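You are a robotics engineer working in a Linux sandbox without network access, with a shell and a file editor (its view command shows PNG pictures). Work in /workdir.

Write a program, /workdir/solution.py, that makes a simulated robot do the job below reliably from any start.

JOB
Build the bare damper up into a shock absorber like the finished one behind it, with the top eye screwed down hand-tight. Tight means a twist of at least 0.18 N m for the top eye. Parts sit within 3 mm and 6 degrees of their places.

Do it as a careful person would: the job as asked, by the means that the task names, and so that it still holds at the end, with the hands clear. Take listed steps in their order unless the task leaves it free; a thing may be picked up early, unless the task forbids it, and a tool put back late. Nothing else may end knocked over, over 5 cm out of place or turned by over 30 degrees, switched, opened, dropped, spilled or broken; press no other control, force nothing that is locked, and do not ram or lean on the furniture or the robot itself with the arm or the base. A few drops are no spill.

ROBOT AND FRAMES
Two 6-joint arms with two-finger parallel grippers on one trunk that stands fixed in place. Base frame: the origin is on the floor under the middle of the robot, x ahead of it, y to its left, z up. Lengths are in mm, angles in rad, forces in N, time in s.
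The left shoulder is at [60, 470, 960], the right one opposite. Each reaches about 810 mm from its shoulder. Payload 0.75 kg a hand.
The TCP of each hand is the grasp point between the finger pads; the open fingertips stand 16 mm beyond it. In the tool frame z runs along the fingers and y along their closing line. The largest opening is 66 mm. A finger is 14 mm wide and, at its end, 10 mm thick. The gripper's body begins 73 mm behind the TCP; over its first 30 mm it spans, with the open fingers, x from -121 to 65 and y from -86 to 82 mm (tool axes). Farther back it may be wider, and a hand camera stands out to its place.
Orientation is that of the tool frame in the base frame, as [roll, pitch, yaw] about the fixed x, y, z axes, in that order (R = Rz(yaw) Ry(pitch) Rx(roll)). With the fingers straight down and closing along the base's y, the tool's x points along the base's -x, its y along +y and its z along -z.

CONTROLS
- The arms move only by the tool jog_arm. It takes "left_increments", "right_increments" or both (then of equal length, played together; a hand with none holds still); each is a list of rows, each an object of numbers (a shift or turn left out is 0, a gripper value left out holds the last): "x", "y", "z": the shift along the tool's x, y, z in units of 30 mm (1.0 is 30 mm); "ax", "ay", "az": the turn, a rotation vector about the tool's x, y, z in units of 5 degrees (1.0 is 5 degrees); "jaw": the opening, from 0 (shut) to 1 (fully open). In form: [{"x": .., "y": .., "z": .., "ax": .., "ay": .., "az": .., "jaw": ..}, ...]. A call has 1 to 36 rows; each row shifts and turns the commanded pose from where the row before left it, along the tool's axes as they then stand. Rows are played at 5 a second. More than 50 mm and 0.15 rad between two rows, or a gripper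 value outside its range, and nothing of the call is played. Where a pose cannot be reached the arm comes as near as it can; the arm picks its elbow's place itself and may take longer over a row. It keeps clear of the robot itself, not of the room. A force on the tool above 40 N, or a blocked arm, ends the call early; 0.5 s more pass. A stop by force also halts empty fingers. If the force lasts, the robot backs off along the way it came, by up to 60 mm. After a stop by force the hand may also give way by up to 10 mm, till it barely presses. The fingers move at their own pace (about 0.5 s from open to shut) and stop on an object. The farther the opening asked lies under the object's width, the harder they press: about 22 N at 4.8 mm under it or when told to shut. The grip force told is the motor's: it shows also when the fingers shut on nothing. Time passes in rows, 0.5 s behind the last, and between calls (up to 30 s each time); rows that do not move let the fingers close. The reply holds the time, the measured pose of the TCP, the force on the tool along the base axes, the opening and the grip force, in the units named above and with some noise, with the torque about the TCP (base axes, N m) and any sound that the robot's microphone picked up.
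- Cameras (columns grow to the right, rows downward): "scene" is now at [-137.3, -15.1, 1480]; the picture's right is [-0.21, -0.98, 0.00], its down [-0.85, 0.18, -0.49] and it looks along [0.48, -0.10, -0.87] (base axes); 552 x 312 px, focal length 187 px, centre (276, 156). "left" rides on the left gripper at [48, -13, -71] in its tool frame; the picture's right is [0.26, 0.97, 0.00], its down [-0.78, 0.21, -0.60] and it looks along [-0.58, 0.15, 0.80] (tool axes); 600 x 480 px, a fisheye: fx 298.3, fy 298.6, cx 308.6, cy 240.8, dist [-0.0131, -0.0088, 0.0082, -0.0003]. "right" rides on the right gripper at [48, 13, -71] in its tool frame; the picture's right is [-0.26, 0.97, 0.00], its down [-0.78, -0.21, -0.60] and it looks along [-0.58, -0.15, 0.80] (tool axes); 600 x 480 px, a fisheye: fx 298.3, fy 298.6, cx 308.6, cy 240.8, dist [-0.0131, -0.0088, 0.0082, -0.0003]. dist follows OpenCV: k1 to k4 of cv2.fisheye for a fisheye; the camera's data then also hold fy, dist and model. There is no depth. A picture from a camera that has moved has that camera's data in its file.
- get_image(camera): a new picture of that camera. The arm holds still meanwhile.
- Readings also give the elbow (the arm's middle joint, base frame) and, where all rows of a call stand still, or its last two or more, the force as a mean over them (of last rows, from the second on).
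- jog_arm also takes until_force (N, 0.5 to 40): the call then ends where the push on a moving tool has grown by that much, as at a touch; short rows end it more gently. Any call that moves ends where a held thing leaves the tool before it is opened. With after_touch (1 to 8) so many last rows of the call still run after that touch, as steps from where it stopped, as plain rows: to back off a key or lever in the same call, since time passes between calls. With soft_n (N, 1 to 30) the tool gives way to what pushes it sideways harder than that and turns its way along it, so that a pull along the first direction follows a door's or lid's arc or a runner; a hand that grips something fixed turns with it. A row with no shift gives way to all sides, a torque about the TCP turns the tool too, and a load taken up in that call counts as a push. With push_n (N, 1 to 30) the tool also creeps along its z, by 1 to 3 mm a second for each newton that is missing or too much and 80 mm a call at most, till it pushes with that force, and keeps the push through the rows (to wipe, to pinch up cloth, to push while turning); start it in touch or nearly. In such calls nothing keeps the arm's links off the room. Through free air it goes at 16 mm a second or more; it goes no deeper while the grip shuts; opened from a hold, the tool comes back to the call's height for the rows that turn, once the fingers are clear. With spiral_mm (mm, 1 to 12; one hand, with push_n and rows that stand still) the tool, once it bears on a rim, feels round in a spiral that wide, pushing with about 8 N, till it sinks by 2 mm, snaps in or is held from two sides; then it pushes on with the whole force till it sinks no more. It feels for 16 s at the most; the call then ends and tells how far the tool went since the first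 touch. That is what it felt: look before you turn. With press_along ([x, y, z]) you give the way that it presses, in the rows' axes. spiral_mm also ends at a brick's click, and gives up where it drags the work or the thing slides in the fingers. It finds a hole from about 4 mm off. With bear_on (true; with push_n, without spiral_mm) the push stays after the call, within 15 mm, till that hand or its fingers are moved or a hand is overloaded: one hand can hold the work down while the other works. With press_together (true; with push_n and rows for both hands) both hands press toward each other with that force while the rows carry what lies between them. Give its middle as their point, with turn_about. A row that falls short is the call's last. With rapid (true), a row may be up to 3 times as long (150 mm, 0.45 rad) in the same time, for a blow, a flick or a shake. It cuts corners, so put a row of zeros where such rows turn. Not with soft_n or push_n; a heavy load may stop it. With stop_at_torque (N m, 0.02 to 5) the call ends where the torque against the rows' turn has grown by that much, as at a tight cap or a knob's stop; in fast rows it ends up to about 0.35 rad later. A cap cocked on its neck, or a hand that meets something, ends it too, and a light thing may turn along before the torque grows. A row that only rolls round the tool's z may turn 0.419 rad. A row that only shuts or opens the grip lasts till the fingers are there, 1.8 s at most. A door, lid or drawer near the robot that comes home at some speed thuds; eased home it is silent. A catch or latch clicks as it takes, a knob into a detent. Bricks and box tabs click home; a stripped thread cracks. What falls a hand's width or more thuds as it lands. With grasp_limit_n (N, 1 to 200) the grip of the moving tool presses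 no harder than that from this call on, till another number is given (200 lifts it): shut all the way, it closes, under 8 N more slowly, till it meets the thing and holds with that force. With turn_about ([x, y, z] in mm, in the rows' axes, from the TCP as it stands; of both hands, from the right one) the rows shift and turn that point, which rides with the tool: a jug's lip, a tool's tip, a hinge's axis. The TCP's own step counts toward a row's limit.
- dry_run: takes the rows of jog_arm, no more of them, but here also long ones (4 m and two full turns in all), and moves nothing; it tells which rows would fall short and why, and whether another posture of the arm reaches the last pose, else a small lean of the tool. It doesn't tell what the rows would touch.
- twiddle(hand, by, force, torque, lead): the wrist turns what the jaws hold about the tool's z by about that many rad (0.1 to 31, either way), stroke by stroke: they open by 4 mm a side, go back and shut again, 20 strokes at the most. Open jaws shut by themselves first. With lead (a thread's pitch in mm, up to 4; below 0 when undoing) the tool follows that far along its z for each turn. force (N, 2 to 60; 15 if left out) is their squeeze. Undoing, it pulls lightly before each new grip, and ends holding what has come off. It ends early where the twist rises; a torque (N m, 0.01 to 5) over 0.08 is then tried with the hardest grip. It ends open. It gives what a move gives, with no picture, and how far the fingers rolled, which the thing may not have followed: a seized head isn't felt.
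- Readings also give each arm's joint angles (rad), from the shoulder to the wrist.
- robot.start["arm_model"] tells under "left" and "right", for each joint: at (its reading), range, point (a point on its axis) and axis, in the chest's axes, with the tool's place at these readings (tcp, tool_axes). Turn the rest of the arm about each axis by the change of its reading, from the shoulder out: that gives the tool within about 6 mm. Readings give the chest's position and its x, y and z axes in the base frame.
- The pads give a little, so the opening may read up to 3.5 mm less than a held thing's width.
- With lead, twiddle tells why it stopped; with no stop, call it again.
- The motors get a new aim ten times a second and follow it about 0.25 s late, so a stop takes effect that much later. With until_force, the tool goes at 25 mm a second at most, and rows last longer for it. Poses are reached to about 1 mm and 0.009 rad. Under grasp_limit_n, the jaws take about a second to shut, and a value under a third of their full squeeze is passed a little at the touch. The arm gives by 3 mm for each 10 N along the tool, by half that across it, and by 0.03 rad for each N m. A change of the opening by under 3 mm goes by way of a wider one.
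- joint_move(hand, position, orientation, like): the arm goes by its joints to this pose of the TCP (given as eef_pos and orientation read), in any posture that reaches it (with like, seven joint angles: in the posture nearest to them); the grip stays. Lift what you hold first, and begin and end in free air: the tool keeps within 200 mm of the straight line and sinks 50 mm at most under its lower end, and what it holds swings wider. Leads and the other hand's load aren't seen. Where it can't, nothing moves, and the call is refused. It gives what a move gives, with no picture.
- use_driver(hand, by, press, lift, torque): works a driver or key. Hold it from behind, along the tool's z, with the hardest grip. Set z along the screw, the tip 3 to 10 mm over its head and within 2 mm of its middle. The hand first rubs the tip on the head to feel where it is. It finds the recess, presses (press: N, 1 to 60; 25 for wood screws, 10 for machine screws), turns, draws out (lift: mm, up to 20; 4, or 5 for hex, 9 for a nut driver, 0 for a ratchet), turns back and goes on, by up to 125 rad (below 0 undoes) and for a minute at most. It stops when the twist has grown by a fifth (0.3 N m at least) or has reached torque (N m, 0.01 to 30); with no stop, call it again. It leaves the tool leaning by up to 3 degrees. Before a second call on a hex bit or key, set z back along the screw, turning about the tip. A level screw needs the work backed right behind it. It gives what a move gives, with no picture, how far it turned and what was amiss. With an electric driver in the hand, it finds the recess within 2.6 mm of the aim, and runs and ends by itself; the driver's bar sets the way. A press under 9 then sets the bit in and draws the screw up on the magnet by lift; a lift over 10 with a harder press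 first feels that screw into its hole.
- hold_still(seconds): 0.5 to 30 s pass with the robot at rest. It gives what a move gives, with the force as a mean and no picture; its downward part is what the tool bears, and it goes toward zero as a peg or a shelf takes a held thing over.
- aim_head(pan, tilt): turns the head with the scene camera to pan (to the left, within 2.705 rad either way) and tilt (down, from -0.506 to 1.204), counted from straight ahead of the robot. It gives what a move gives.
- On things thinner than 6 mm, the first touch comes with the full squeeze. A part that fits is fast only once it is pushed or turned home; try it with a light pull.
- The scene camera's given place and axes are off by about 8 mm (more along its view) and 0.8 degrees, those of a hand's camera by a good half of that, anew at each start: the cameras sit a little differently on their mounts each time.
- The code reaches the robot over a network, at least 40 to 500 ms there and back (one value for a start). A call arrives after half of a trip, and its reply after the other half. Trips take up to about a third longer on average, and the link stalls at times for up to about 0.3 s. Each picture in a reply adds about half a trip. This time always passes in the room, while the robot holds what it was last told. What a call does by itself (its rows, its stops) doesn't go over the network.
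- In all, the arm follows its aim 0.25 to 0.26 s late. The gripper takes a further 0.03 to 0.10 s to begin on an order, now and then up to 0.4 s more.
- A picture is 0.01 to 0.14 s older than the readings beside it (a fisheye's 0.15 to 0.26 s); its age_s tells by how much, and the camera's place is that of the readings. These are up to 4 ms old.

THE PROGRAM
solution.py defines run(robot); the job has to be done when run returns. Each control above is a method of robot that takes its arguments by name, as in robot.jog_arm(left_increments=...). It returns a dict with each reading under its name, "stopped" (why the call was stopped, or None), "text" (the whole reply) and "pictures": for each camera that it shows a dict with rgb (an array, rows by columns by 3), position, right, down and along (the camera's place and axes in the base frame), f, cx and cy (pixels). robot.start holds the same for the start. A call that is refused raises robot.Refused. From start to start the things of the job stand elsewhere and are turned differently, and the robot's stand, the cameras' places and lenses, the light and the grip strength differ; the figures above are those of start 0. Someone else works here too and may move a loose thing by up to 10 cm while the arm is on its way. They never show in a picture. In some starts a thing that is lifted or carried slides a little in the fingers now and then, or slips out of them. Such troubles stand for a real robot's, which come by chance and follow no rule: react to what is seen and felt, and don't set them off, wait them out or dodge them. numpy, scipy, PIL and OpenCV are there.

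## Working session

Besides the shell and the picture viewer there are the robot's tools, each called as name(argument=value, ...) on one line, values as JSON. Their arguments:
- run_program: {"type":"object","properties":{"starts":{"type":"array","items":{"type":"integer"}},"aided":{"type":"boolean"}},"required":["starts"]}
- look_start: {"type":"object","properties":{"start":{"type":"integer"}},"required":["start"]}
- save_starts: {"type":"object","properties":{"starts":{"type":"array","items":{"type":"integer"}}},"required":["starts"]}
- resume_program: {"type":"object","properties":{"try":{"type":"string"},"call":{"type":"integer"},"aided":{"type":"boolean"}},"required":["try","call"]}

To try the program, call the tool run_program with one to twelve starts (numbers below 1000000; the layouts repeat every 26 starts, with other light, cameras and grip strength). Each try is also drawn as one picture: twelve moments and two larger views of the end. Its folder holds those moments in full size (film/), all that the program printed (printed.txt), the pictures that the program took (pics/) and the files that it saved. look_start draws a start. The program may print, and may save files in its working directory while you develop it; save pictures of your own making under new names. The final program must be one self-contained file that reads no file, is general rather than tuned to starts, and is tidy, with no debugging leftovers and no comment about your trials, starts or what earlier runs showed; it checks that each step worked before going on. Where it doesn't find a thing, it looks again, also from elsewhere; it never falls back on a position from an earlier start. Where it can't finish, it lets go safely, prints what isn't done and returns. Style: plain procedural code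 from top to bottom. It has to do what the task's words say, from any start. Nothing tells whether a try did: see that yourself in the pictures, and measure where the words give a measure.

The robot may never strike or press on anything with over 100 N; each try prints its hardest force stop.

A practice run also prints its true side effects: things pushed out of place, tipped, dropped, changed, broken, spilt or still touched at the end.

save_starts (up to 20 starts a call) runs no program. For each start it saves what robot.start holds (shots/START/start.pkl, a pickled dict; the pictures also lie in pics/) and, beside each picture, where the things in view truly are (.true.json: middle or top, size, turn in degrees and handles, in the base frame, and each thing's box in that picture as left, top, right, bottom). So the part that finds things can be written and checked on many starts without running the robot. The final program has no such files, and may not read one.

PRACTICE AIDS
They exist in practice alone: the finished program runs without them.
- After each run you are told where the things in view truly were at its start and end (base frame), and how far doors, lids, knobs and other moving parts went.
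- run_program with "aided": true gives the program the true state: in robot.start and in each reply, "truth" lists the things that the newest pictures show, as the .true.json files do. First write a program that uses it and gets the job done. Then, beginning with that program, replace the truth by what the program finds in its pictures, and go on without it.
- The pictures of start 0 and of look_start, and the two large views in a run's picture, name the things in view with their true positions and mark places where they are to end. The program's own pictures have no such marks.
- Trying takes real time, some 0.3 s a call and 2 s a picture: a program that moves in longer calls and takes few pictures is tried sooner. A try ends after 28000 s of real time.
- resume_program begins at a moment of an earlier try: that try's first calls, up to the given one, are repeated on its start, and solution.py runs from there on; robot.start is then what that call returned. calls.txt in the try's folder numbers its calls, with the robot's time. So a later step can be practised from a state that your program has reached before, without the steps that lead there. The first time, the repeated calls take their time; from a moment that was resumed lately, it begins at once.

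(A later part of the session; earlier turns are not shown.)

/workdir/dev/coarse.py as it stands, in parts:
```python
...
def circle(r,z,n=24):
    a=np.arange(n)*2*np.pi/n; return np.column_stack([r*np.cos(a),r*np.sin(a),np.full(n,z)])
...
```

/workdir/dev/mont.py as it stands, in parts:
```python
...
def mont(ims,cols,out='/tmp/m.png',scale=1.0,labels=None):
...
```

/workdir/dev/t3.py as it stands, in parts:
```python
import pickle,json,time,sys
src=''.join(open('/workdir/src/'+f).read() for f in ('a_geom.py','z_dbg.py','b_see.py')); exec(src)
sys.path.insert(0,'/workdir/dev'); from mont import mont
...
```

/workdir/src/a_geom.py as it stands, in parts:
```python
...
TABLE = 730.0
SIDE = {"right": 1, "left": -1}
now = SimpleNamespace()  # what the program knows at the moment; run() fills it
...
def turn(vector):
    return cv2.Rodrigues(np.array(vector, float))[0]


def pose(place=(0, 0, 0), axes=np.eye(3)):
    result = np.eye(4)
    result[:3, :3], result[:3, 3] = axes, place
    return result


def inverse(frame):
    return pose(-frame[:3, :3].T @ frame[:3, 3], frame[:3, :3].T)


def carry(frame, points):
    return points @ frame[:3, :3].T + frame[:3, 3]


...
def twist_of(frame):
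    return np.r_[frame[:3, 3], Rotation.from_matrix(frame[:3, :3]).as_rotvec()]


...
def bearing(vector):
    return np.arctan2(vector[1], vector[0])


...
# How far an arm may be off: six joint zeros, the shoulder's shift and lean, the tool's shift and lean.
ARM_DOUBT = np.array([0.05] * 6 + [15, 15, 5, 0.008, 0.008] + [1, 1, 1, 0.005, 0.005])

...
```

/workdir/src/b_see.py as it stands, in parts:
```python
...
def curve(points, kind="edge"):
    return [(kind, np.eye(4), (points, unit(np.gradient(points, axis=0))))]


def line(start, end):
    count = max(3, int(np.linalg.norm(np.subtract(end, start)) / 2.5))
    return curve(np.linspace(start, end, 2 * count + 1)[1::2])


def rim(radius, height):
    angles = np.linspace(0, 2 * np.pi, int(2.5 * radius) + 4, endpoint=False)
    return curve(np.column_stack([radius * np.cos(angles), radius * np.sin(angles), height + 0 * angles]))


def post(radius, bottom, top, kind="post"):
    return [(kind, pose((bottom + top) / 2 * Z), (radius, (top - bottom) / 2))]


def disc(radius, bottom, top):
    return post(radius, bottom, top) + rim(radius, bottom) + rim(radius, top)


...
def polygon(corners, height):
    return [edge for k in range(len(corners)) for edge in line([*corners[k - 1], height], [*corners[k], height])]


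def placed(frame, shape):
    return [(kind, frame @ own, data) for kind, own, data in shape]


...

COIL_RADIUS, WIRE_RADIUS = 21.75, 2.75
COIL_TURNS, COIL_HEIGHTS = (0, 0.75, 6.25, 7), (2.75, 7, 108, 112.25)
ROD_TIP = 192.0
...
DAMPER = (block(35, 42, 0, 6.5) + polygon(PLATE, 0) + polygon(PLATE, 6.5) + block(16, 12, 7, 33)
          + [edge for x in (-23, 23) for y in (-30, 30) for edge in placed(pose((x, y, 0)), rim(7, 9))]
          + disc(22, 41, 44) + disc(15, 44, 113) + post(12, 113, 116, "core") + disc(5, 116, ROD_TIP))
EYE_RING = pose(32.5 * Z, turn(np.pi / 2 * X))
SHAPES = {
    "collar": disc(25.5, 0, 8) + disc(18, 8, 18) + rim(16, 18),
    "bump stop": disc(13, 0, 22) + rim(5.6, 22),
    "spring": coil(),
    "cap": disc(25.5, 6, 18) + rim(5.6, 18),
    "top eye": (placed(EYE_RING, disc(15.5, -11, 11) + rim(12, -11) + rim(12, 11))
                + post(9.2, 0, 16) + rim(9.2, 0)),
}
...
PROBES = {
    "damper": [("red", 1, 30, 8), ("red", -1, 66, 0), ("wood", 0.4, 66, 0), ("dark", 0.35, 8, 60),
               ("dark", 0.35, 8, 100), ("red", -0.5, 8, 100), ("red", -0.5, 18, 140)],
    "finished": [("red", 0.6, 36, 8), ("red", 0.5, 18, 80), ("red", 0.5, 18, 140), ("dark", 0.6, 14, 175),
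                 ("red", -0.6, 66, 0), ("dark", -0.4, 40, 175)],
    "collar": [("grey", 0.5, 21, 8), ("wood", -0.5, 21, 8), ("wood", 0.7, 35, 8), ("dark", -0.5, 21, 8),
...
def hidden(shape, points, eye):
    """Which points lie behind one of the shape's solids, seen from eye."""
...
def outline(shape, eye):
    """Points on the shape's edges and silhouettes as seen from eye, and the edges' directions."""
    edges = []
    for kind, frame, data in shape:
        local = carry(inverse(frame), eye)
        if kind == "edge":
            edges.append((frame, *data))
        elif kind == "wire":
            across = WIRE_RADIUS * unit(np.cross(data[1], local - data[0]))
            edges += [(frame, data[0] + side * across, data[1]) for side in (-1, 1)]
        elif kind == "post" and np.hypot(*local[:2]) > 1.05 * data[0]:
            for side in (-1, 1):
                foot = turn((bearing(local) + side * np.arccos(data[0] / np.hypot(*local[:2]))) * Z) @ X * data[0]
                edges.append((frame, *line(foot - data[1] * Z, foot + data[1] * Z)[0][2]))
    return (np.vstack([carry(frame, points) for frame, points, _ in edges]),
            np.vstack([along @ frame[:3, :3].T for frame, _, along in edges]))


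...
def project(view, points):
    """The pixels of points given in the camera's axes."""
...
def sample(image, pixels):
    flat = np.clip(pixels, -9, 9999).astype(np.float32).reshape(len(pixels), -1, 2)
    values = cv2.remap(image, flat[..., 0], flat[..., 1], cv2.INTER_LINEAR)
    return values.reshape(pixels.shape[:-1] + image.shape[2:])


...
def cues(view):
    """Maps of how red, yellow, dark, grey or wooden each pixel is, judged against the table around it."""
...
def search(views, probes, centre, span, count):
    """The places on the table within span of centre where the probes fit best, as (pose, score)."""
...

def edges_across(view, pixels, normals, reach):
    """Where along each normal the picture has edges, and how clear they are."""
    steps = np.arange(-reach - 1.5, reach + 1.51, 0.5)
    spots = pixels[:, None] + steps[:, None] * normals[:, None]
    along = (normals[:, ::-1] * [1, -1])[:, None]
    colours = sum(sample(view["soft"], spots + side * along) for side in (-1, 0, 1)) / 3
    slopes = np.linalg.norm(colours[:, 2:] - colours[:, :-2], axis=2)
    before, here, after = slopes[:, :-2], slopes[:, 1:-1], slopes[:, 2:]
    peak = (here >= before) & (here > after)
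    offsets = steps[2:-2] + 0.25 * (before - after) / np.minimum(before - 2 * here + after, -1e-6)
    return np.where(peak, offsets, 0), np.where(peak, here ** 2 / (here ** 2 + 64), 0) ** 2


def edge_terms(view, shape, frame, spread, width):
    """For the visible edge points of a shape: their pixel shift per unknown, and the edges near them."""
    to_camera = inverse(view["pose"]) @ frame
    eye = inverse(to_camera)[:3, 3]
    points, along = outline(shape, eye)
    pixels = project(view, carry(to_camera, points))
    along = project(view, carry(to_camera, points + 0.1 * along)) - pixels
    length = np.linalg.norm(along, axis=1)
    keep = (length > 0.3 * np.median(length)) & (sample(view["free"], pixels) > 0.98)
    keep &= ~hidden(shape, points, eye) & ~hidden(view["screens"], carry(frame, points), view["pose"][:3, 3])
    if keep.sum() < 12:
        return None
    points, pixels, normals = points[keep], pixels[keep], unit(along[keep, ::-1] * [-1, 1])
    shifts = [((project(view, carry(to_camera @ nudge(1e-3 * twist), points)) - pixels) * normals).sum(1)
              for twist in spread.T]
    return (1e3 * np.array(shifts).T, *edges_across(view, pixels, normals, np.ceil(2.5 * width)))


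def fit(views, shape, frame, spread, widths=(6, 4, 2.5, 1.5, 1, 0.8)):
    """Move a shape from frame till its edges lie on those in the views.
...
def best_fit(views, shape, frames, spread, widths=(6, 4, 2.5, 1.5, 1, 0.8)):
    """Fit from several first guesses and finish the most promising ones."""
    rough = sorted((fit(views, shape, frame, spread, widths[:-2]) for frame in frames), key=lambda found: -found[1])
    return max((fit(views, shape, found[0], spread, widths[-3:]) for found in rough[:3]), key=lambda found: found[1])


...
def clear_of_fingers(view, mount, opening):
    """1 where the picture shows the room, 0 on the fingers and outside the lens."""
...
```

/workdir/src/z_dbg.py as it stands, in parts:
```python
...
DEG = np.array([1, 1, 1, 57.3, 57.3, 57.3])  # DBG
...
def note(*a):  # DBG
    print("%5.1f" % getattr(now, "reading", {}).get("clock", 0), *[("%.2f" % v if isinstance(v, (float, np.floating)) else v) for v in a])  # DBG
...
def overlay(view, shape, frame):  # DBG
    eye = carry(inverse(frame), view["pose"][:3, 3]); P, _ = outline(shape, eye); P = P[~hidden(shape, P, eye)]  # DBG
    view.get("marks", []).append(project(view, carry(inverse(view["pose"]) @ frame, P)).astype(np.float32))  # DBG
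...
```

```bash
cd /workdir/src; sed -i 's/\[15, 15, 5, 0.008, 0.008\]/[30, 30, 6, 0.008, 0.008]/' a_geom.py; cd ../dev; cat > t4.py <<'E'
from t3 import *
out=pickle.load(open('/workdir/dev/cal.pkl','rb'))
def revive(v,mount):
    v['soft']=cv2.GaussianBlur(16*np.sqrt(v['rgb'].astype(np.float32)+8),(0,0),0.6); v['free']=clear_of_fingers(v,mount,v.get('opening',66)); return v
def crop(v,shape,frame,z=20,half=45,out=360,marks=True):
    c=project(v,carry(inverse(v['pose'])@frame,z*Z)); d=np.linalg.norm(v['pose'][:3,3]-carry(frame,z*Z)); s=out/(2*half*298/d)
    M=np.array([[s,0,out/2-s*c[0]],[0,s,out/2-s*c[1]]]); im=cv2.warpAffine(v['rgb'],M,(out,out),flags=cv2.INTER_CUBIC)
    if marks:
        eye=carry(inverse(frame),v['pose'][:3,3]); P,_=outline(shape,eye); P=P[~hidden(shape,P,eye)]
        for u in project(v,carry(inverse(v['pose'])@frame,P))@M[:,:2].T+M[:,2]: cv2.circle(im,(int(u[0]*16),int(u[1]*16)),14,(0,255,0),-1,cv2.LINE_AA,4)
    return im[::-1,::-1].copy()
NAMES={'collar':'spring collar','bump stop':'yellow bump stop','spring':'red shock spring','cap':'black spring cap','top eye':'top eye'}
def truth(T,D,name):
    t=T[NAMES[name]]; return D@pose(np.r_[t['centre'][:2],730]-D[:3,3],turn(np.radians(t['yaw'])*Z))
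if __name__=='__main__':
  ims=[]
  for st,(V,D,T,mount) in out.items():
    for name in ('spring','top eye'):
        F=truth(T,D,name); z=55 if name=='spring' else 24
        def good(v):
            P=carry(F,np.array([[0,0,0],[0,0,z],[0,0,2*z]])); revive(v,mount[v['hand']]); return sample(cv2.erode(v['free'],np.ones((31,31))),project(v,carry(inverse(v['pose']),P))).min()>.9 and not hidden(placed(D,DAMPER),P,v['pose'][:3,3]).any()
        W=sorted(filter(good,V),key=lambda v:np.linalg.norm(v['pose'][:3,3]-F[:3,3]))
        if not W: continue
        f,s,_=best_fit(W[:1],SHAPES[name],[F@pose(axes=turn(a*Z)) for a in (np.arange(12)*np.pi/6 if name=='spring' else [0])],np.diag([3,3,1,1e-3,1e-3,.3]),(4,3,2,1.5,1,.8))
        print(st,name,len(W),s,twist_of(inverse(F)@f)*DEG); ims.append(crop(W[0],SHAPES[name],f,z,z*1.4,400))
  mont(ims,4)
E
python3 t4.py
```

```text
1 spring 20 0.7277090598183446 [  9.05  -7.61  -4.97  -0.05   0.02 101.43]
1 top eye 19 0.6276326471493572 [ 1.26  0.73 -0.95  0.01 -0.01 -2.12]
5 spring 24 0.6793974765849025 [ -4.41   5.01  -3.05   0.05  -0.   129.92]
5 top eye 26 0.7065367306481498 [-0.85  3.15 -1.3  -0.    0.   -0.85]
8 spring 19 0.6319435130884546 [  4.02   8.46  -3.07  -0.05  -0.07 132.8 ]
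8 top eye 22 0.6225203308458869 [-1.23  3.95 -1.45  0.01  0.    3.21]
20 spring 27 0.7204242788197589 [ -5.09   2.61  -3.36   0.07  -0.02 122.14]
20 top eye 26 0.7293893154491189 [-1.99  1.1  -2.31  0.    0.01  0.91]
```

View /tmp/m.png

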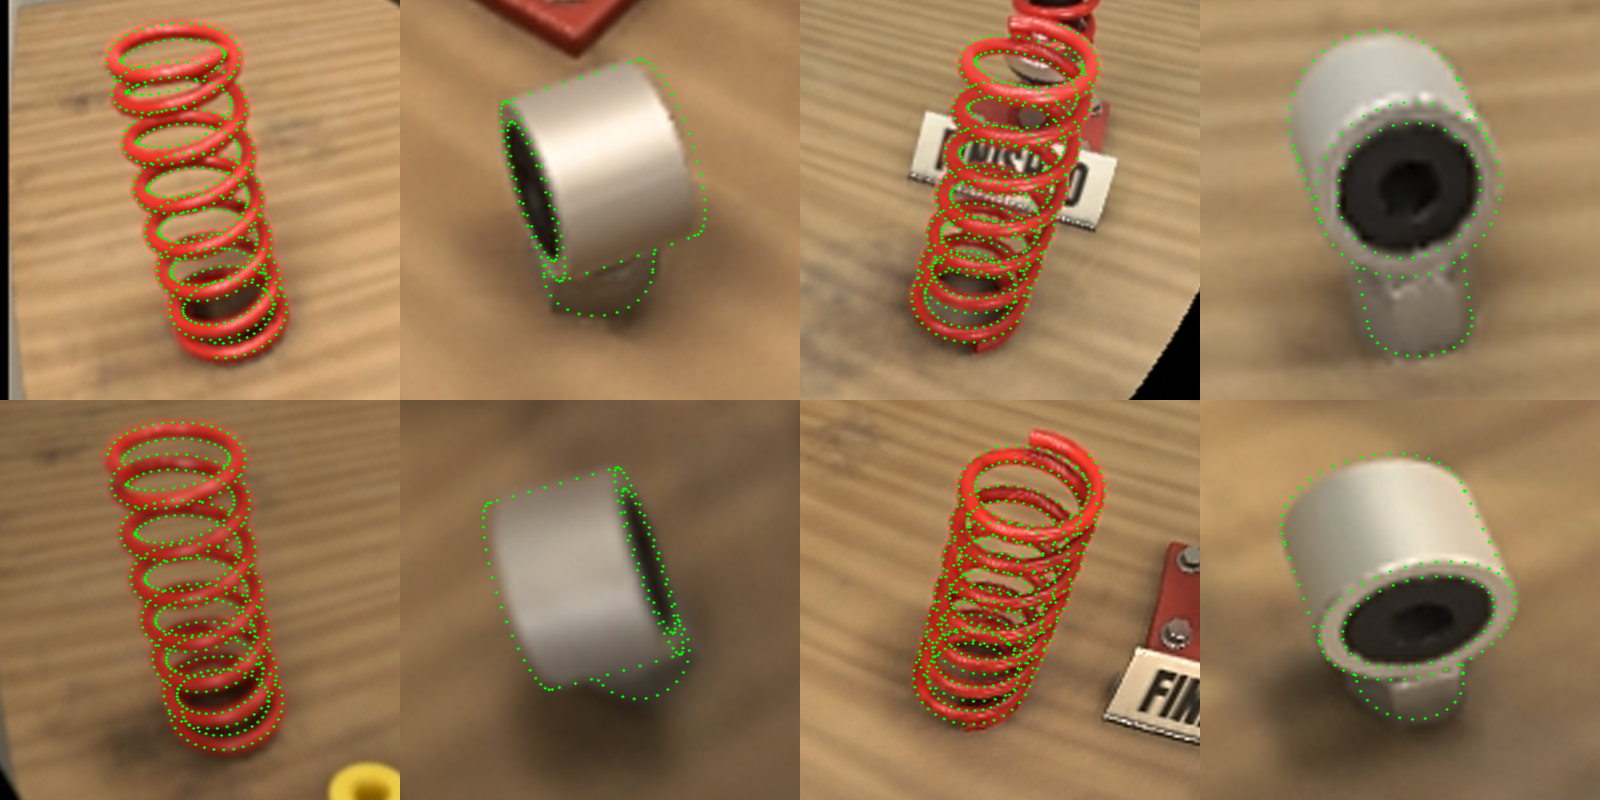

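```bash
cd /workdir/dev; cat > t5.py <<'E'
from t4 import *
import t3
from scipy.optimize import minimize
name=sys.argv[1]
def spring(p):
    R,rw,N,e,z0,z1,z2,z3=p; t3.WIRE_RADIUS=rw
    t=np.linspace(0,N,200); a=2*np.pi*(t-N/2)
    return curve(np.column_stack([R*np.cos(a),R*np.sin(a),np.interp(t,[0,e,N-e,N],[z0,z1,z2,z3])]),'wire')
def eye(p):
    r,w,zc,rb,af,hn=p; a=np.arange(6)*np.pi/3+HEX; C=af/np.sqrt(3)*np.column_stack([np.cos(a),np.sin(a)])
    return placed(pose(zc*Z,turn(np.pi/2*X)),disc(r,-w,w)+rim(rb,-w)+rim(rb,w))+post(af/2,0,hn,'core')+polygon(C,0)+[e for c in C for e in line([*c,0],[*c,hn])]
mk=spring if name=='spring' else eye
sets=[]
for st,(V,D,T,mount) in out.items():
    F=truth(T,D,name); z=55 if name=='spring' else 24
    def good(v):
        P=carry(F,np.array([[0,0,0],[0,0,z],[0,0,2*z]])); revive(v,mount[v['hand']]); return sample(cv2.erode(v['free'],np.ones((31,31))),project(v,carry(inverse(v['pose']),P))).min()>.9 and not hidden(placed(D,DAMPER),P,v['pose'][:3,3]).any()
    for h in SIDE:
        W=sorted([v for v in V if v['hand']==h and good(v)],key=lambda v:np.linalg.norm(v['pose'][:3,3]-F[:3,3]))
        sets+=[(v,F) for v in W[:3:2]]
S=np.diag([1,1,.6,1e-3,1e-3,.05])
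def total(p,off,keep=None):
    sh=mk(p); r=[fit([v],sh,F@pose(axes=turn(off*Z)),S,(2,1.2,.7)) for v,F in sets]
    if keep is not None: keep+=r
    return np.mean([x[1] for x in r])
if name=='spring':
    p=np.array([21.75,2.75,7.5,.75,2.75,8,107,112.25]); st=np.array([.3,.15,.05,.1,.7,.7,.7,.7])
    c=[(total(p,o),o) for o in np.arange(16)*np.pi/8]; print(np.round(c,2).T); off=max(c)[1]
else:
    p=np.array([15.5,10,32.5,11.5,17,15]); st=np.array([.3,.3,.5,.3,.5,1]); off=0; c=[]
    for HEX in (0,np.pi/6): c.append((total(p,0),HEX))
    print(c); HEX=max(c)[1]
x=np.r_[p,off]; st=np.r_[st,.1]; best=total(x[:-1],x[-1])
for rnd in range(6):
    for k in range(len(x)):
        for sg in (1,-1):
            while True:
                y=x.copy(); y[k]+=sg*st[k]; s=total(y[:-1],y[-1])
                if s>best: x,best=y,s
                else: break
    if rnd%2: st/=2
    print(best,x,flush=True)
r=[]; total(x[:-1],x[-1],r); print(np.array([twist_of(inverse(F)@f[0])*DEG for (v,F),f in zip(sets,r)])[:,[0,1,2,5]].T)
mont([crop(v,mk(x[:-1]),f[0],z,z*1.4,400) for (v,F),f in list(zip(sets,r))[::4]],4,'/tmp/m_%s.png'%name[:3])
E
(OMP_NUM_THREADS=1 python3 t5.py spring > /tmp/s.txt &  OMP_NUM_THREADS=1 python3 t5.py "top eye" > /tmp/e.txt; wait); cat /tmp/s.txt /tmp/e.txt; python3 -c "
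import cv2,numpy as np; cv2.imwrite('/tmp/m.png',np.vstack([cv2.imread('/tmp/m_spr.png'),cv2.imread('/tmp/m_top.png')]))"
```

```text
[[0.55 0.56 0.57 0.57 0.57 0.55 0.56 0.6  0.62 0.64 0.65 0.65 0.66 0.63 0.59 0.57]
 [0.   0.39 0.79 1.18 1.57 1.96 2.36 2.75 3.14 3.53 3.93 4.32 4.71 5.11 5.5  5.89]]
0.68940942263436 [ 21.45   2.6    7.4    0.75   2.75   6.6  107.   111.55   4.71]
0.68940942263436 [ 21.45   2.6    7.4    0.75   2.75   6.6  107.   111.55   4.71]
0.68940942263436 [ 21.45   2.6    7.4    0.75   2.75   6.6  107.   111.55   4.71]
0.68940942263436 [ 21.45   2.6    7.4    0.75   2.75   6.6  107.   111.55   4.71]
0.68940942263436 [ 21.45   2.6    7.4    0.75   2.75   6.6  107.   111.55   4.71]
0.68940942263436 [ 21.45   2.6    7.4    0.75   2.75   6.6  107.   111.55   4.71]
[[  1.72   2.39   2.46   1.96   1.08   0.27   1.37   1.31  -0.42  -0.1   -1.54  -1.39  -1.09  -0.6   -1.3   -1.87]
 [ -0.36  -0.9    0.14  -0.37   2.15   2.29   2.53   2.05   2.2    1.9    2.75   2.87   1.56   0.59   1.22   1.51]
 [  0.61   0.82   0.89   0.79   0.87   0.99   1.5    0.94   0.93   0.74   1.37   1.35   1.03   0.53   1.06   1.17]
 [-90.42 -90.92 -90.62 -90.94 -90.08 -90.71 -91.29 -90.92 -90.74 -90.35 -90.22 -90.49 -90.82 -90.8  -91.04 -91.16]]
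[(np.float64(0.6465455043961776), 0), (np.float64(0.6252904710631674), 0.5235987755982988)]
0.6560824550054803 [15.2 10.  33.  11.8 18.  16.   0. ]
0.6565406700303936 [15.2 10.  32.5 11.8 18.  16.   0. ]
0.656896335846911 [15.2 10.  32.5 11.8 18.  15.5  0. ]
0.656896335846911 [15.2 10.  32.5 11.8 18.  15.5  0. ]
0.656896335846911 [15.2 10.  32.5 11.8 18.  15.5  0. ]
0.656896335846911 [15.2 10.  32.5 11.8 18.  15.5  0. ]
[[ 1.41  1.3   1.29  0.73 -0.36  0.75 -1.17 -0.47 -0.19 -1.59 -1.75 -1.55 -0.67 -1.02 -2.15 -1.92]
 [-0.33  0.29 -0.45 -0.01  1.94  0.67  0.57  2.14  2.51  1.87  2.88  3.12  0.46  0.44 -0.97 -0.65]
 [-0.2  -0.3   0.23  0.03  0.71 -0.04  0.14  0.4   0.57  0.09 -0.    0.1   0.1   0.23 -0.13 -0.08]
 [-1.36 -1.52 -1.11  0.31 -1.   -1.6  -0.87 -0.85  0.15  1.68  1.6   2.62 -0.56  0.11  0.44 -0.04]]
```

View /tmp/m.png

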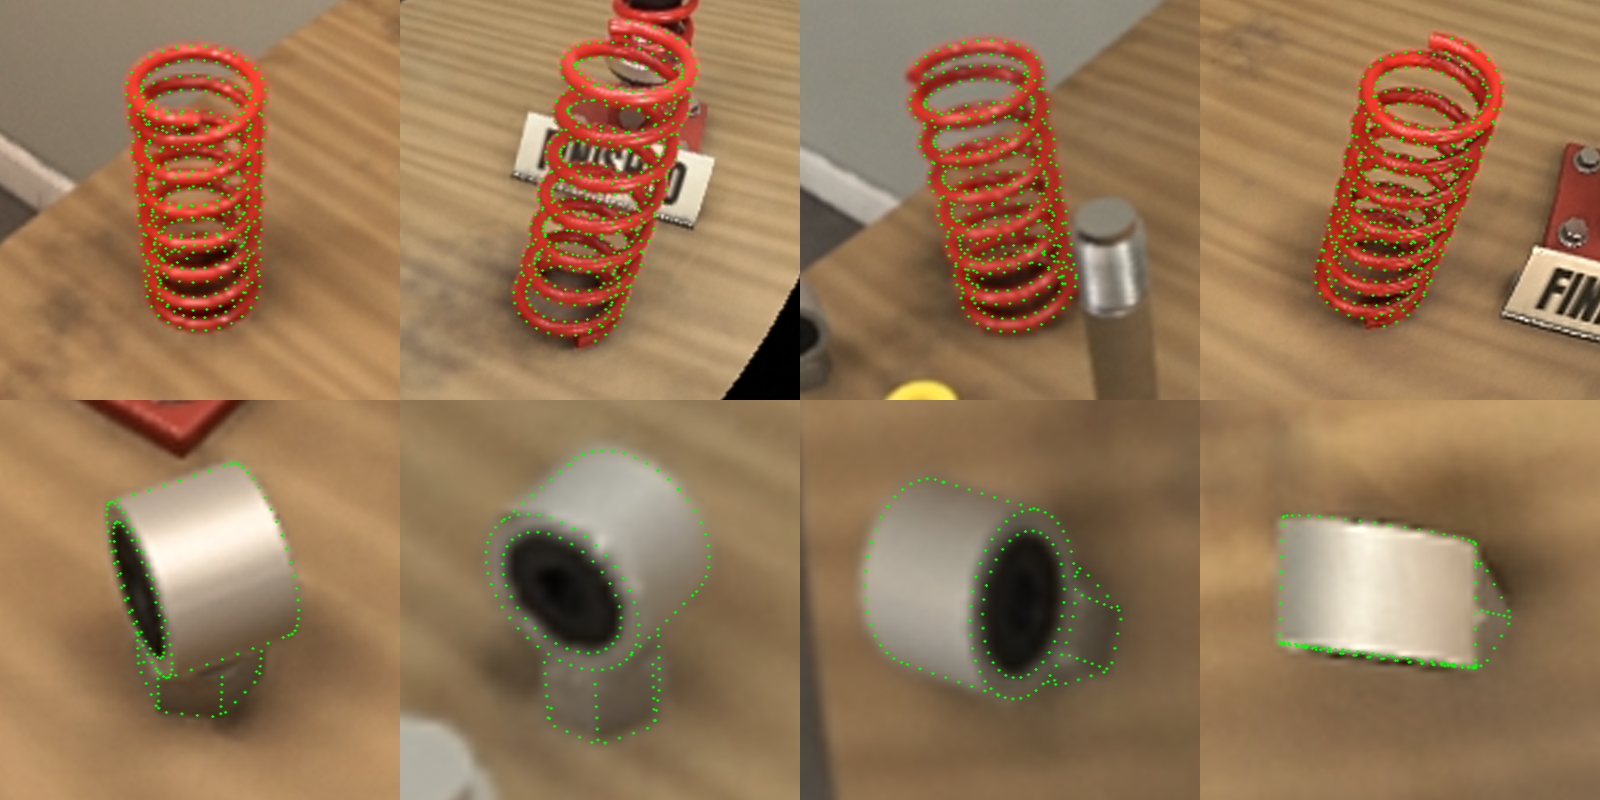

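```bash
cd /workdir/dev; sed -e 's/p=np.array(\[21.75,2.75,7.5,.75,2.75,8,107,112.25\])/p=np.array(eval(sys.argv[2]))/' -e "s#'/tmp/m_%s.png'%name\[:3\]#sys.argv[3]#" -e 's/range(6):$/range(4):/' t5.py > t6.py; (OMP_NUM_THREADS=1 python3 t6.py spring "[21.5,2.6,8,1,2.5,7.5,109.5,114]" /tmp/a.png > /tmp/s.txt &  OMP_NUM_THREADS=1 python3 t6.py spring "[21.5,2.6,7.8,.5,0,3,112,115]" /tmp/b.png > /tmp/e.txt; wait); cat /tmp/s.txt /tmp/e.txt; python3 -c "
import cv2,numpy as np; cv2.imwrite('/tmp/m.png',np.vstack([cv2.imread('/tmp/a.png'),cv2.imread('/tmp/b.png')]))"
```

```text
[[0.56 0.56 0.56 0.57 0.57 0.57 0.56 0.56 0.61 0.64 0.65 0.66 0.67 0.67 0.66 0.62]
 [0.   0.39 0.79 1.18 1.57 1.96 2.36 2.75 3.14 3.53 3.93 4.32 4.71 5.11 5.5  5.89]]
0.6706843598691173 [ 21.5    2.6    8.     1.     3.2    7.5  109.5  114.7    4.81]
0.6779019449818457 [ 21.5    2.6    8.     1.     9.5    7.5  109.5  114.7    4.71]
0.6787831769397388 [ 21.35   2.68   8.     1.     9.5    7.5  109.5  114.7    4.71]
0.6787831769397388 [ 21.35   2.68   8.     1.     9.5    7.5  109.5  114.7    4.71]
[[  0.57   1.13   1.87   1.29   1.65   1.19   1.45   1.27  -0.18   0.18  -2.24  -2.25  -0.18   0.11  -0.71  -1.35]
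 [ -0.32  -0.8    0.94   0.17   1.77   1.84   1.41   0.94   1.22   0.78   2.     1.96   1.27   0.36   0.46   0.65]
 [  0.02   0.16  -0.2    0.03  -0.2    0.03   0.76   0.42   0.14   0.29   0.35   0.31   0.42   0.06   0.3    0.71]
 [-90.15 -90.25 -90.28 -90.29 -89.76 -89.89 -90.64 -90.7  -89.86 -90.26 -90.02 -90.14 -90.47 -90.19 -90.76 -90.48]]
[[0.56 0.54 0.54 0.54 0.53 0.53 0.58 0.6  0.61 0.62 0.61 0.61 0.61 0.59 0.57 0.56]
 [0.   0.39 0.79 1.18 1.57 1.96 2.36 2.75 3.14 3.53 3.93 4.32 4.71 5.11 5.5  5.89]]
0.6713334238728441 [ 21.2    2.45   7.45   0.5    0.7    3.   111.3  114.3    3.73]
0.6768627002303856 [ 21.2    2.45   7.45   0.5    4.2    3.7  112.   114.3    3.73]
0.6770652146122746 [ 21.2    2.45   7.45   0.5    4.2    3.7  112.   113.95   3.73]
0.6783237977560127 [ 21.2    2.45   7.45   0.5    5.25   3.7  112.   113.95   3.73]
[[  -0.59   -0.01    0.98    0.52    3.19    2.62    1.52    1.35    0.31    0.47   -3.22   -3.01    1.03    1.18    0.2    -0.48]
 [  -0.26   -0.83    1.95    0.93    1.03    1.05   -0.13   -0.13   -0.4    -0.46    1.01    1.17    0.9     0.01   -0.73   -0.54]
 [  -0.48   -0.38   -1.18   -0.42   -0.83   -0.69    0.17    0.02   -0.31   -0.07   -0.53   -0.69    0.08   -0.13   -0.      0.38]
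 [-145.92 -145.75 -145.15 -145.51 -145.1  -145.   -146.48 -146.24 -145.77 -145.8  -145.63 -145.84 -145.81 -146.03 -146.22 -146.56]]
```

View /tmp/m.png

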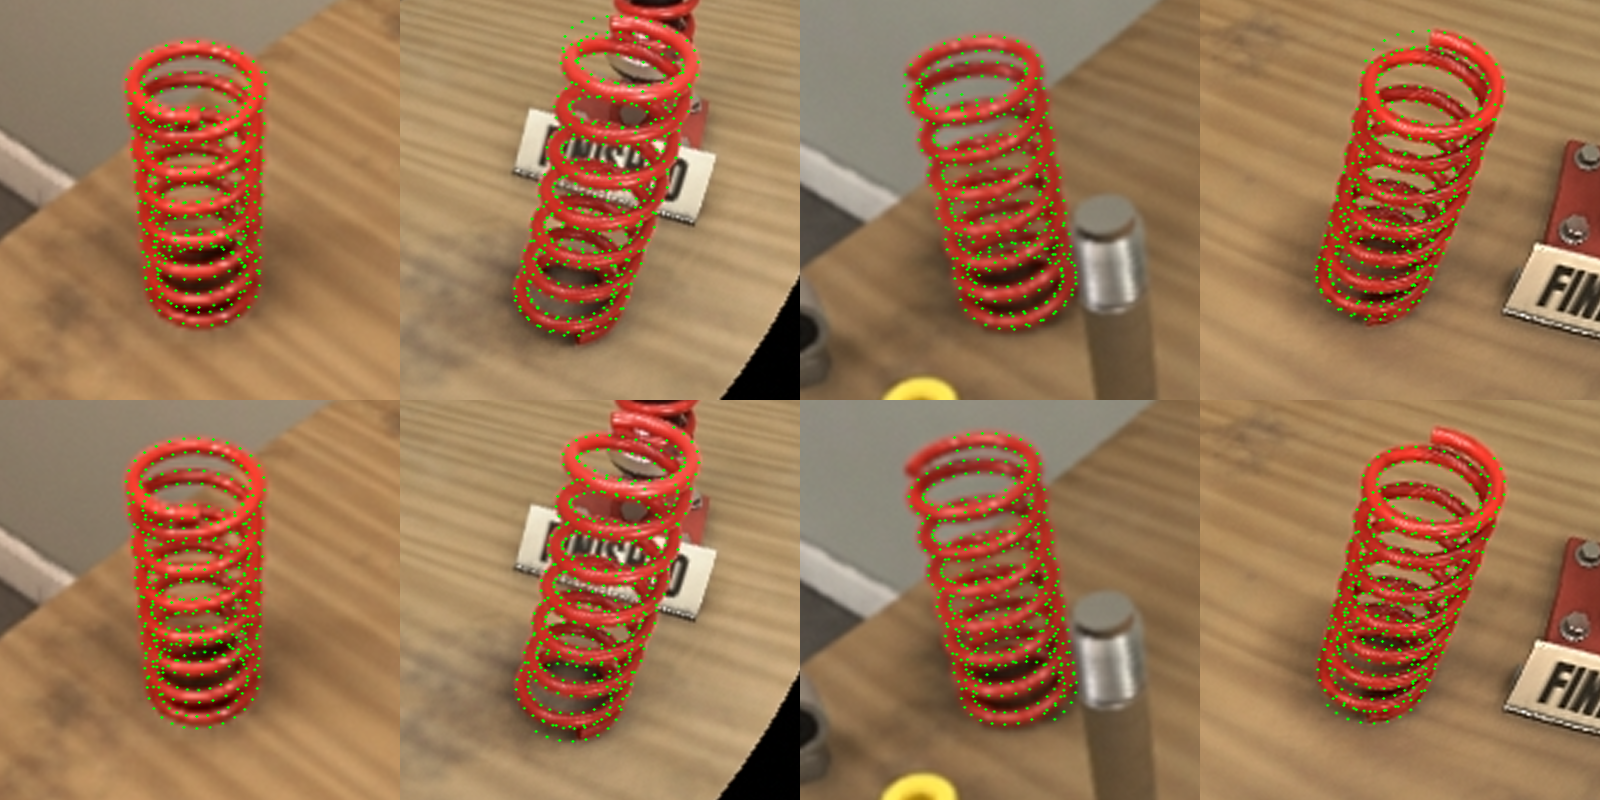

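```bash
cd /workdir/dev; cat > t7.py <<'E'
from t4 import *
from scipy.optimize import minimize
from scipy.spatial import cKDTree
sets=[]
for st,(V,D,T,mount) in out.items():
    F=truth(T,D,'spring'); z=55
    def good(v):
        P=carry(F,np.array([[0,0,0],[0,0,z],[0,0,2*z]])); revive(v,mount[v['hand']]); return sample(cv2.erode(v['free'],np.ones((41,41))),project(v,carry(inverse(v['pose']),P))).min()>.9 and not hidden(placed(D,DAMPER),P,v['pose'][:3,3]).any()
    for h in SIDE:
        W=sorted([v for v in V if v['hand']==h and good(v)],key=lambda v:np.linalg.norm(v['pose'][:3,3]-F[:3,3]))
        sets+=[(v,F) for v in W[:3:2]]
K=np.array([0,.25,.5,.75,1,1.25,1.5,3.75])
def pts(g):
    R,N=g[:2]; t=np.linspace(0,N,400); zz=np.r_[g[2:9],g[9]]; k=np.r_[K[:-1],N/2]
    z=np.interp(t,np.r_[k,N-k[-2::-1]],np.r_[zz,2*g[9]-zz[-2::-1]]); a=2*np.pi*(t-N/2)+1.5*np.pi
    return np.column_stack([R*np.cos(a),R*np.sin(a),z])
data=[]
for v,F in sets:
    uv=project(v,carry(inverse(v['pose'])@F,pts(np.r_[21.5,7.5,0,2,4,6,9,13,17,57.5]))); lo=np.maximum(uv.min(0)-8,0).astype(int); hi=np.minimum(uv.max(0)+8,[599,479]).astype(int)
    px=np.stack(np.mgrid[lo[0]:hi[0],lo[1]:hi[1]],-1).reshape(-1,2); data.append((px,cues(v)['red'][px[:,1],px[:,0]]))
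def res(i,g,x):
    v,F=sets[i]; px,red=data[i]; C=carry(inverse(v['pose'])@F@pose(x),pts(g)); d,j=cKDTree(project(v,C)).query(px)
    return 1/(1+np.exp(np.clip((d-g[10]*305/np.linalg.norm(C[j],axis=1))/.6,-20,20)))-red
from scipy.optimize import least_squares
g=np.r_[21.5,7.5,0,2,4,6,9,13,17,57.5,2.7]; xs=[np.zeros(3) for _ in sets]
for it in range(3):
    xs=[least_squares(lambda x:np.r_[res(i,g,x),x*[.5,.5,4]],xs[i]+.01,diff_step=None,max_nfev=10).x for i in range(len(sets))]
    s=least_squares(lambda g:np.concatenate([res(i,g,xs[i]) for i in range(len(sets))]),g,max_nfev=8,loss='soft_l1',f_scale=.3); g=s.x; print(s.cost,g,flush=True)
print(np.array(xs).T)
import t3; t3.WIRE_RADIUS=g[10]
mont([crop(v,curve(pts(g),'wire'),F@pose(x),55,70,400) for (v,F),x in list(zip(sets,xs))[::4]],4)
E
python3 t7.py
```

```text
1328.6235016140615 [21.13  7.46  3.15  4.14  6.13  7.8  11.03 15.27 19.96 58.23  4.05]
1281.3802684557065 [21.12  7.46  3.38  4.46  6.17  7.84 11.16 15.53 20.11 58.26  4.04]
1280.4290128860168 [21.12  7.46  3.38  4.46  6.17  7.84 11.16 15.53 20.11 58.26  4.04]
[[ 1.33  2.    2.49  2.    1.68  1.06  1.46  1.37 -0.3  -0.02 -1.75 -1.13 -1.23 -0.46 -0.88 -1.49]
 [-0.32 -0.76  0.23 -0.18  1.89  1.9   2.84  1.99  1.59  1.48  2.55  2.08  1.43  0.5   1.15  1.46]
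 [-0.06  0.05 -0.13 -0.08  0.19  0.32  0.04 -0.06  0.03 -0.04  0.37  0.16 -0.13 -0.26  0.15  0.3 ]]
```

View /tmp/m.png

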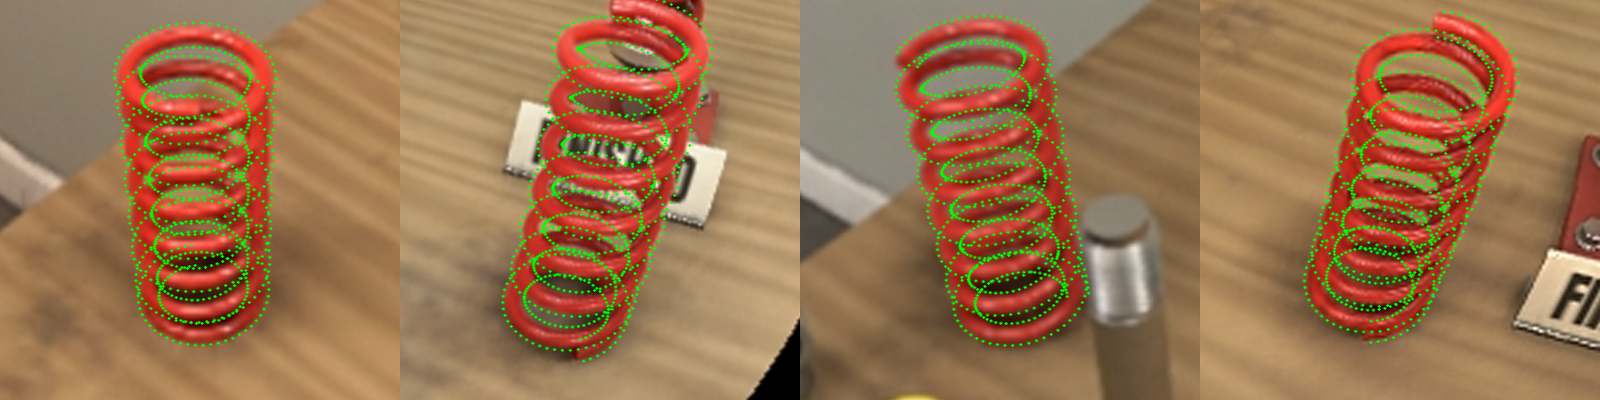

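```bash
cd /workdir/src; python3 - <<'E'
s=open('b_see.py').read()
s=s.replace('''COIL_RADIUS, WIRE_RADIUS = 21.75, 2.75
COIL_TURNS, COIL_HEIGHTS = (0, 0.75, 6.25, 7), (2.75, 7, 108, 112.25)''','''COIL_RADIUS, WIRE_RADIUS = 21.4, 2.8
COIL_TURNS, COIL_HEIGHTS = (0, 0.8, 6.7, 7.5), (3, 7.9, 108.3, 113.2)''')
s=s.replace('''    "top eye": (placed(EYE_RING, disc(15.5, -11, 11) + rim(12, -11) + rim(12, 11))
                + post(9.2, 0, 16) + rim(9.2, 0)),''','''    "top eye": (placed(EYE_RING, disc(15.2, -10, 10) + rim(11.6, -10.7) + rim(11.6, 10.7)) + post(9, 0, 16, "core")
                + polygon(NUT, 0) + [edge for corner in NUT for edge in line([*corner, 0], [*corner, 15.5])]),''')
s=s.replace('''SHAPES = {''','''NUT = [(10.4 * np.cos(k * np.pi / 3), 10.4 * np.sin(k * np.pi / 3)) for k in range(6)]
SHAPES = {''')
s=s.replace('''    """Points on the shape's edges and silhouettes as seen from eye, and the edges' directions."""''','''    """Points on the shape's edges and silhouettes seen from eye, their directions, and which are on red wire."""''')
s=s.replace('''            edges.append((frame, *data))''','''            edges.append((frame, *data, False))''')
s=s.replace('''[(frame, data[0] + side * across, data[1]) for side''','''[(frame, data[0] + side * across, side * data[1], True) for side''')
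s=s.replace('''foot + data[1] * Z)[0][2]))''','''foot + data[1] * Z)[0][2], False))''')
s=s.replace('''    return (np.vstack([carry(frame, points) for frame, points, _ in edges]),
            np.vstack([along @ frame[:3, :3].T for frame, _, along in edges]))''','''    return (np.vstack([carry(frame, points) for frame, points, _, _ in edges]),
            np.vstack([along @ frame[:3, :3].T for frame, _, along, _ in edges]),
            np.concatenate([np.full(len(points), red) for _, points, _, red in edges]))''')
s=s.replace('''def edges_across(view, pixels, normals, reach):
    """Where along each normal the picture has edges, and how clear they are."""''','''def edges_across(view, pixels, normals, red, reach):
    """Where along each normal the picture has edges, and how clear they are. On red wire only red ones count."""''')
s=s.replace('''    slopes = np.linalg.norm(colours[:, 2:] - colours[:, :-2], axis=2)
''','''    changes = colours[:, 2:] - colours[:, :-2]
    slopes = np.where(red[:, None], np.maximum(changes @ [-0.5, 0.5, 0], 0), np.linalg.norm(changes, axis=2))
''')
s=s.replace("    points, along = outline(shape, eye)","    points, along, red = outline(shape, eye)")
s=s.replace("*edges_across(view, pixels, normals, np.ceil","*edges_across(view, pixels, normals, red[keep], np.ceil")
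open('b_see.py','w').write(s)
E
sed -i 's/P, _ = outline(shape, eye)/P = outline(shape, eye)[0]/' z_dbg.py; sed -i 's/P,_=outline(shape,eye)/P=outline(shape,eye)[0]/' ../dev/t4.py
cat > c_find.py <<'E'
# ---------------------------------------------------------------- the parts and where they are

# radius and height; the height of its foot above the table once it is fitted; the height of the
# fingertips above its foot when gripped; the widths that the shut fingers may then read.
PARTS = {
    "collar": SimpleNamespace(radius=25.5, height=18, seat=44, tips=3, widths=(31, 53)),
    "bump stop": SimpleNamespace(radius=13, height=22, seat=116, tips=5, widths=(20, 28)),
    "spring": SimpleNamespace(radius=24.5, height=115, seat=52, tips=80, widths=(42, 51)),
    "cap": SimpleNamespace(radius=25.5, height=18, seat=161, tips=5, widths=(46, 53)),
    "top eye": SimpleNamespace(radius=18, height=48, seat=179, tips=24, widths=(16, 33)),
}
HEADINGS = {"spring": np.arange(8) * np.pi / 4, "top eye": np.arange(6) * np.pi / 6}
ON_TABLE = np.diag([3, 3, 1, 0.004, 0.004, 0.25])


def pillars(without=None):
    """Everything on the table as upright cylinders: rows of x, y, radius and the height of the top."""
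    things = [(now.damper, *size) for size in ((50, 10), (22, 44), (15, 116), (5, ROD_TIP))]
    things += [(now.damper, PARTS[name].radius, PARTS[name].seat + PARTS[name].height) for name in now.fitted]
    things += [(frame, PARTS[name].radius, PARTS[name].height) for name, frame in now.loose.items() if name != without]
    things += [(frame, *size) for frame in now.finished for size in ((32, 235), (85, 35))]
    return np.array([(*frame[:2, 3], radius, TABLE + top) for frame, radius, top in things])


def room_at(place, without=None):
    """How far the nearest thing's side is from this place on the table."""
    things = pillars(without)
    return (np.linalg.norm(things[:, :2] - place[:2], axis=1) - things[:, 2]).min()


def screens(without=None):
    """The solids that may hide a part from a camera."""
    return [solid for x, y, radius, top in pillars(without) if top > TABLE + 40
            for solid in placed(pose((x, y, 0)), post(radius, TABLE, top, "core"))]


def in_sight(view, frame, name):
    """The share of the part's outline that the view would show if it stood at frame."""
    part = PARTS[name]
    points = carry(frame, np.vstack([rim(part.radius, level * part.height)[0][2][0] for level in (0.2, 1)]))
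    free = sample(view["free"], project(view, carry(inverse(view["pose"]), points)))
    return (free * ~hidden(screens(name), points, view["pose"][:3, 3])).mean()


def fit_part(name, views, frame, headings=(0,)):
    """Fit a part near frame in the views that show it best. Gives its pose and how well it fits."""
    def merit(view):
        return in_sight(view, frame, name) / np.linalg.norm(view["pose"][:3, 3] - frame[:3, 3])

    views = [dict(view, screens=screens(name)) for view in sorted(views, key=merit)[-2:]]
    distance = np.linalg.norm(views[-1]["pose"][:3, 3] - frame[:3, 3])
    widths = (8, 5, 3, 2, 1.5, 1, 0.8) if distance < 220 else (3, 2, 1.5, 1, 0.8)
    guesses = [frame @ pose(axes=turn(heading * Z)) for heading in headings]
    found, score, _ = best_fit(views, SHAPES[name], guesses, ON_TABLE, widths)
    overlay(views[-1], SHAPES[name], found)  # DBG
    return found, score


def locate(name, views, centre, span):
    """The pose of a part that stands within span of centre, or None if the views do not show it."""
    best, best_score = None, 0
    for frame, colour in search(views, PROBES[name], centre, span, 5):
        if colour > 0.3 and colour + 0.9 > best_score and room_at(frame[:3, 3], name) > 0:
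            found, score = fit_part(name, views, frame, HEADINGS.get(name, (0,)))
            note("  candidate", name, found[:3, 3], np.degrees(bearing(found[:, 0])), colour, score)  # DBG
            if score > 0.45 and colour + score > best_score:
                best, best_score = found, colour + score
    return best


E
cd ../dev; sed -i "s/'b_see.py'))/'b_see.py','c_find.py'))/" t3.py; cat > t8.py <<'E'
from t4 import *
ims=[]
for st,(V,D,T,mount) in out.items():
    print('start',st); now.damper=D; now.fitted={}; now.loose={}; now.finished=[]
    W=[revive(v,mount[v['hand']]) for h in SIDE for v in [w for w in V if w['hand']==h][:4]]
    t=time.time(); f=search(W,PROBES['finished'],D[:3,3],400,3); print([(a[:2,3]-D[:2,3],round(b,2)) for a,b in f]); now.finished=[f[0][0]]
    for name in ('spring','bump stop','cap','collar','top eye'):
        F=truth(T,D,name); print(name,F[:2,3],np.degrees(bearing(F[:,0])).round()); f=locate(name,W,D[:3,3],340)
        if f is not None: now.loose[name]=f
    print(time.time()-t)
E
python3 t8.py
```

```text
start 1
[(array([ 216., -147.]), np.float32(1.47)), (array([ 243., -162.]), np.float32(1.19)), (array([129., 144.]), np.float32(0.73))]
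spring [531.94  97.03] 46.0
  0.0   candidate spring [532.82  98.02 732.11] 54.57 1.30 0.28
  0.0   candidate spring [555.66 103.55 730.59] -166.91 0.84 0.15
bump stop [525.04 -44.93] 157.0
  0.0   candidate bump stop [526.72 -44.77 728.95] 0.70 0.81 0.81
cap [ 401.39 -145.14] -100.0
  0.0   candidate cap [145.97 173.67 730.25] -0.42 0.63 0.22
  0.0   candidate cap [ 212.84 -206.87  729.58] -4.66 0.51 0.17
  0.0   candidate cap [214.16 -11.84 730.63] -1.95 0.50 0.23
  0.0   candidate cap [138.33 142.25 731.71] -0.04 0.48 0.13
  0.0   candidate cap [ 214.73 -158.85  728.25] 0.13 0.45 0.25
collar [307.04 112.47] 62.0
  0.0   candidate collar [306.58 113.55 728.33] 2.10 1.15 0.66
  0.0   candidate collar [ 405.4  -152.14  730.45] -0.69 1.10 0.25
top eye [ 308.52 -125.54] -118.0
  0.0   candidate top eye [ 307.9  -126.51  730.26] 61.26 1.01 0.71
  0.0   candidate top eye [ 384.02 -140.47  727.36] 35.05 0.84 0.30
12.476140260696411
start 5
[(array([ 225., -138.]), np.float32(1.4)), (array([ 255., -147.]), np.float32(1.05)), (array([  93., -150.]), np.float32(0.78))]
spring [ 427.61 -103.57] -145.0
  0.0   candidate spring [ 427.63 -104.62  729.96] -104.03 1.23 0.24
  0.0   candidate spring [415.85 -98.42 729.02] -165.20 0.91 0.11
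bump stop [453.02  79.46] 127.0
  0.0   candidate bump stop [454.88  79.04 729.66] -0.57 0.76 0.81
cap [293.35 -43.38] -30.0
  0.0   candidate cap [ 190.28 -245.73  730.1 ] 0.83 0.36 0.16
  0.0   candidate cap [164.4   59.58 730.24] 0.18 0.32 0.20
  0.0   candidate cap [172.64 -21.59 730.5 ] -1.27 0.32 0.17
  0.0   candidate cap [169.24 -57.55 729.54] -4.86 0.30 0.20
collar [367.69 225.48] 178.0
  0.0   candidate collar [293.34 -43.18 733.3 ] -0.75 1.13 0.36
  0.0   candidate collar [370.25 227.16 727.8 ] -0.35 1.06 0.77
top eye [484.87 194.69] -81.0
  0.0   candidate top eye [488.33 195.62 729.93] 97.64 1.00 0.68
  0.0   candidate top eye [282.48 -29.33 728.47] 72.75 0.84 0.27
8.706071138381958
start 8
[(array([ 243., -135.]), np.float32(1.44)), (array([ 213., -132.]), np.float32(1.01)), (array([ 270., -150.]), np.float32(0.93))]
spring [426.31 100.91] -52.0
  0.0   candidate spring [426.38 102.43 733.3 ] -48.56 1.27 0.18
  0.0   candidate spring [417.94  99.4  729.66] -31.59 0.90 0.10
bump stop [352.85  72.55] 3.0
  0.0   candidate bump stop [353.54  73.79 731.16] -0.52 0.98 0.77
cap [ 294.35 -176.31] -132.0
collar [422.78 -77.61] 148.0
  0.0   candidate collar [ 294.96 -176.42  732.91] 0.13 1.09 0.31
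  0.0   candidate collar [424.51 -77.6  727.23] 0.30 1.04 0.69
top eye [342.11 136.03] -21.0
  0.0   candidate top eye [341.42 138.22 730.87] -16.93 0.95 0.57
  0.0   candidate top eye [ 306.7  -177.36  728.52] 38.46 0.85 0.24
6.315533399581909
start 20
[(array([ 231., -153.]), np.float32(1.42)), (array([ 207., -135.]), np.float32(1.04)), (array([ 255., -171.]), np.float32(0.91))]
spring [ 487.03 -144.56] -162.0
  0.0   candidate spring [ 488.67 -145.66  730.43] -144.33 1.25 0.32
  0.0   candidate spring [ 488.88 -145.7   734.99] -27.08 0.94 0.29
bump stop [238.14 -92.92] -59.0
  0.0   candidate bump stop [236.91 -92.4  729.91] -1.88 0.96 0.83
cap [537.4   48.35] 113.0
  0.0   candidate cap [538.93  50.68 732.42] -0.14 0.50 0.83
collar [256.26   0.69] 7.0
  0.0   candidate collar [255.93   2.3  726.55] 4.00 1.19 0.73
top eye [366.97  31.2 ] -106.0
  0.0   candidate top eye [367.5   33.24 729.83] 74.29 1.06 0.78
5.3206377029418945
```

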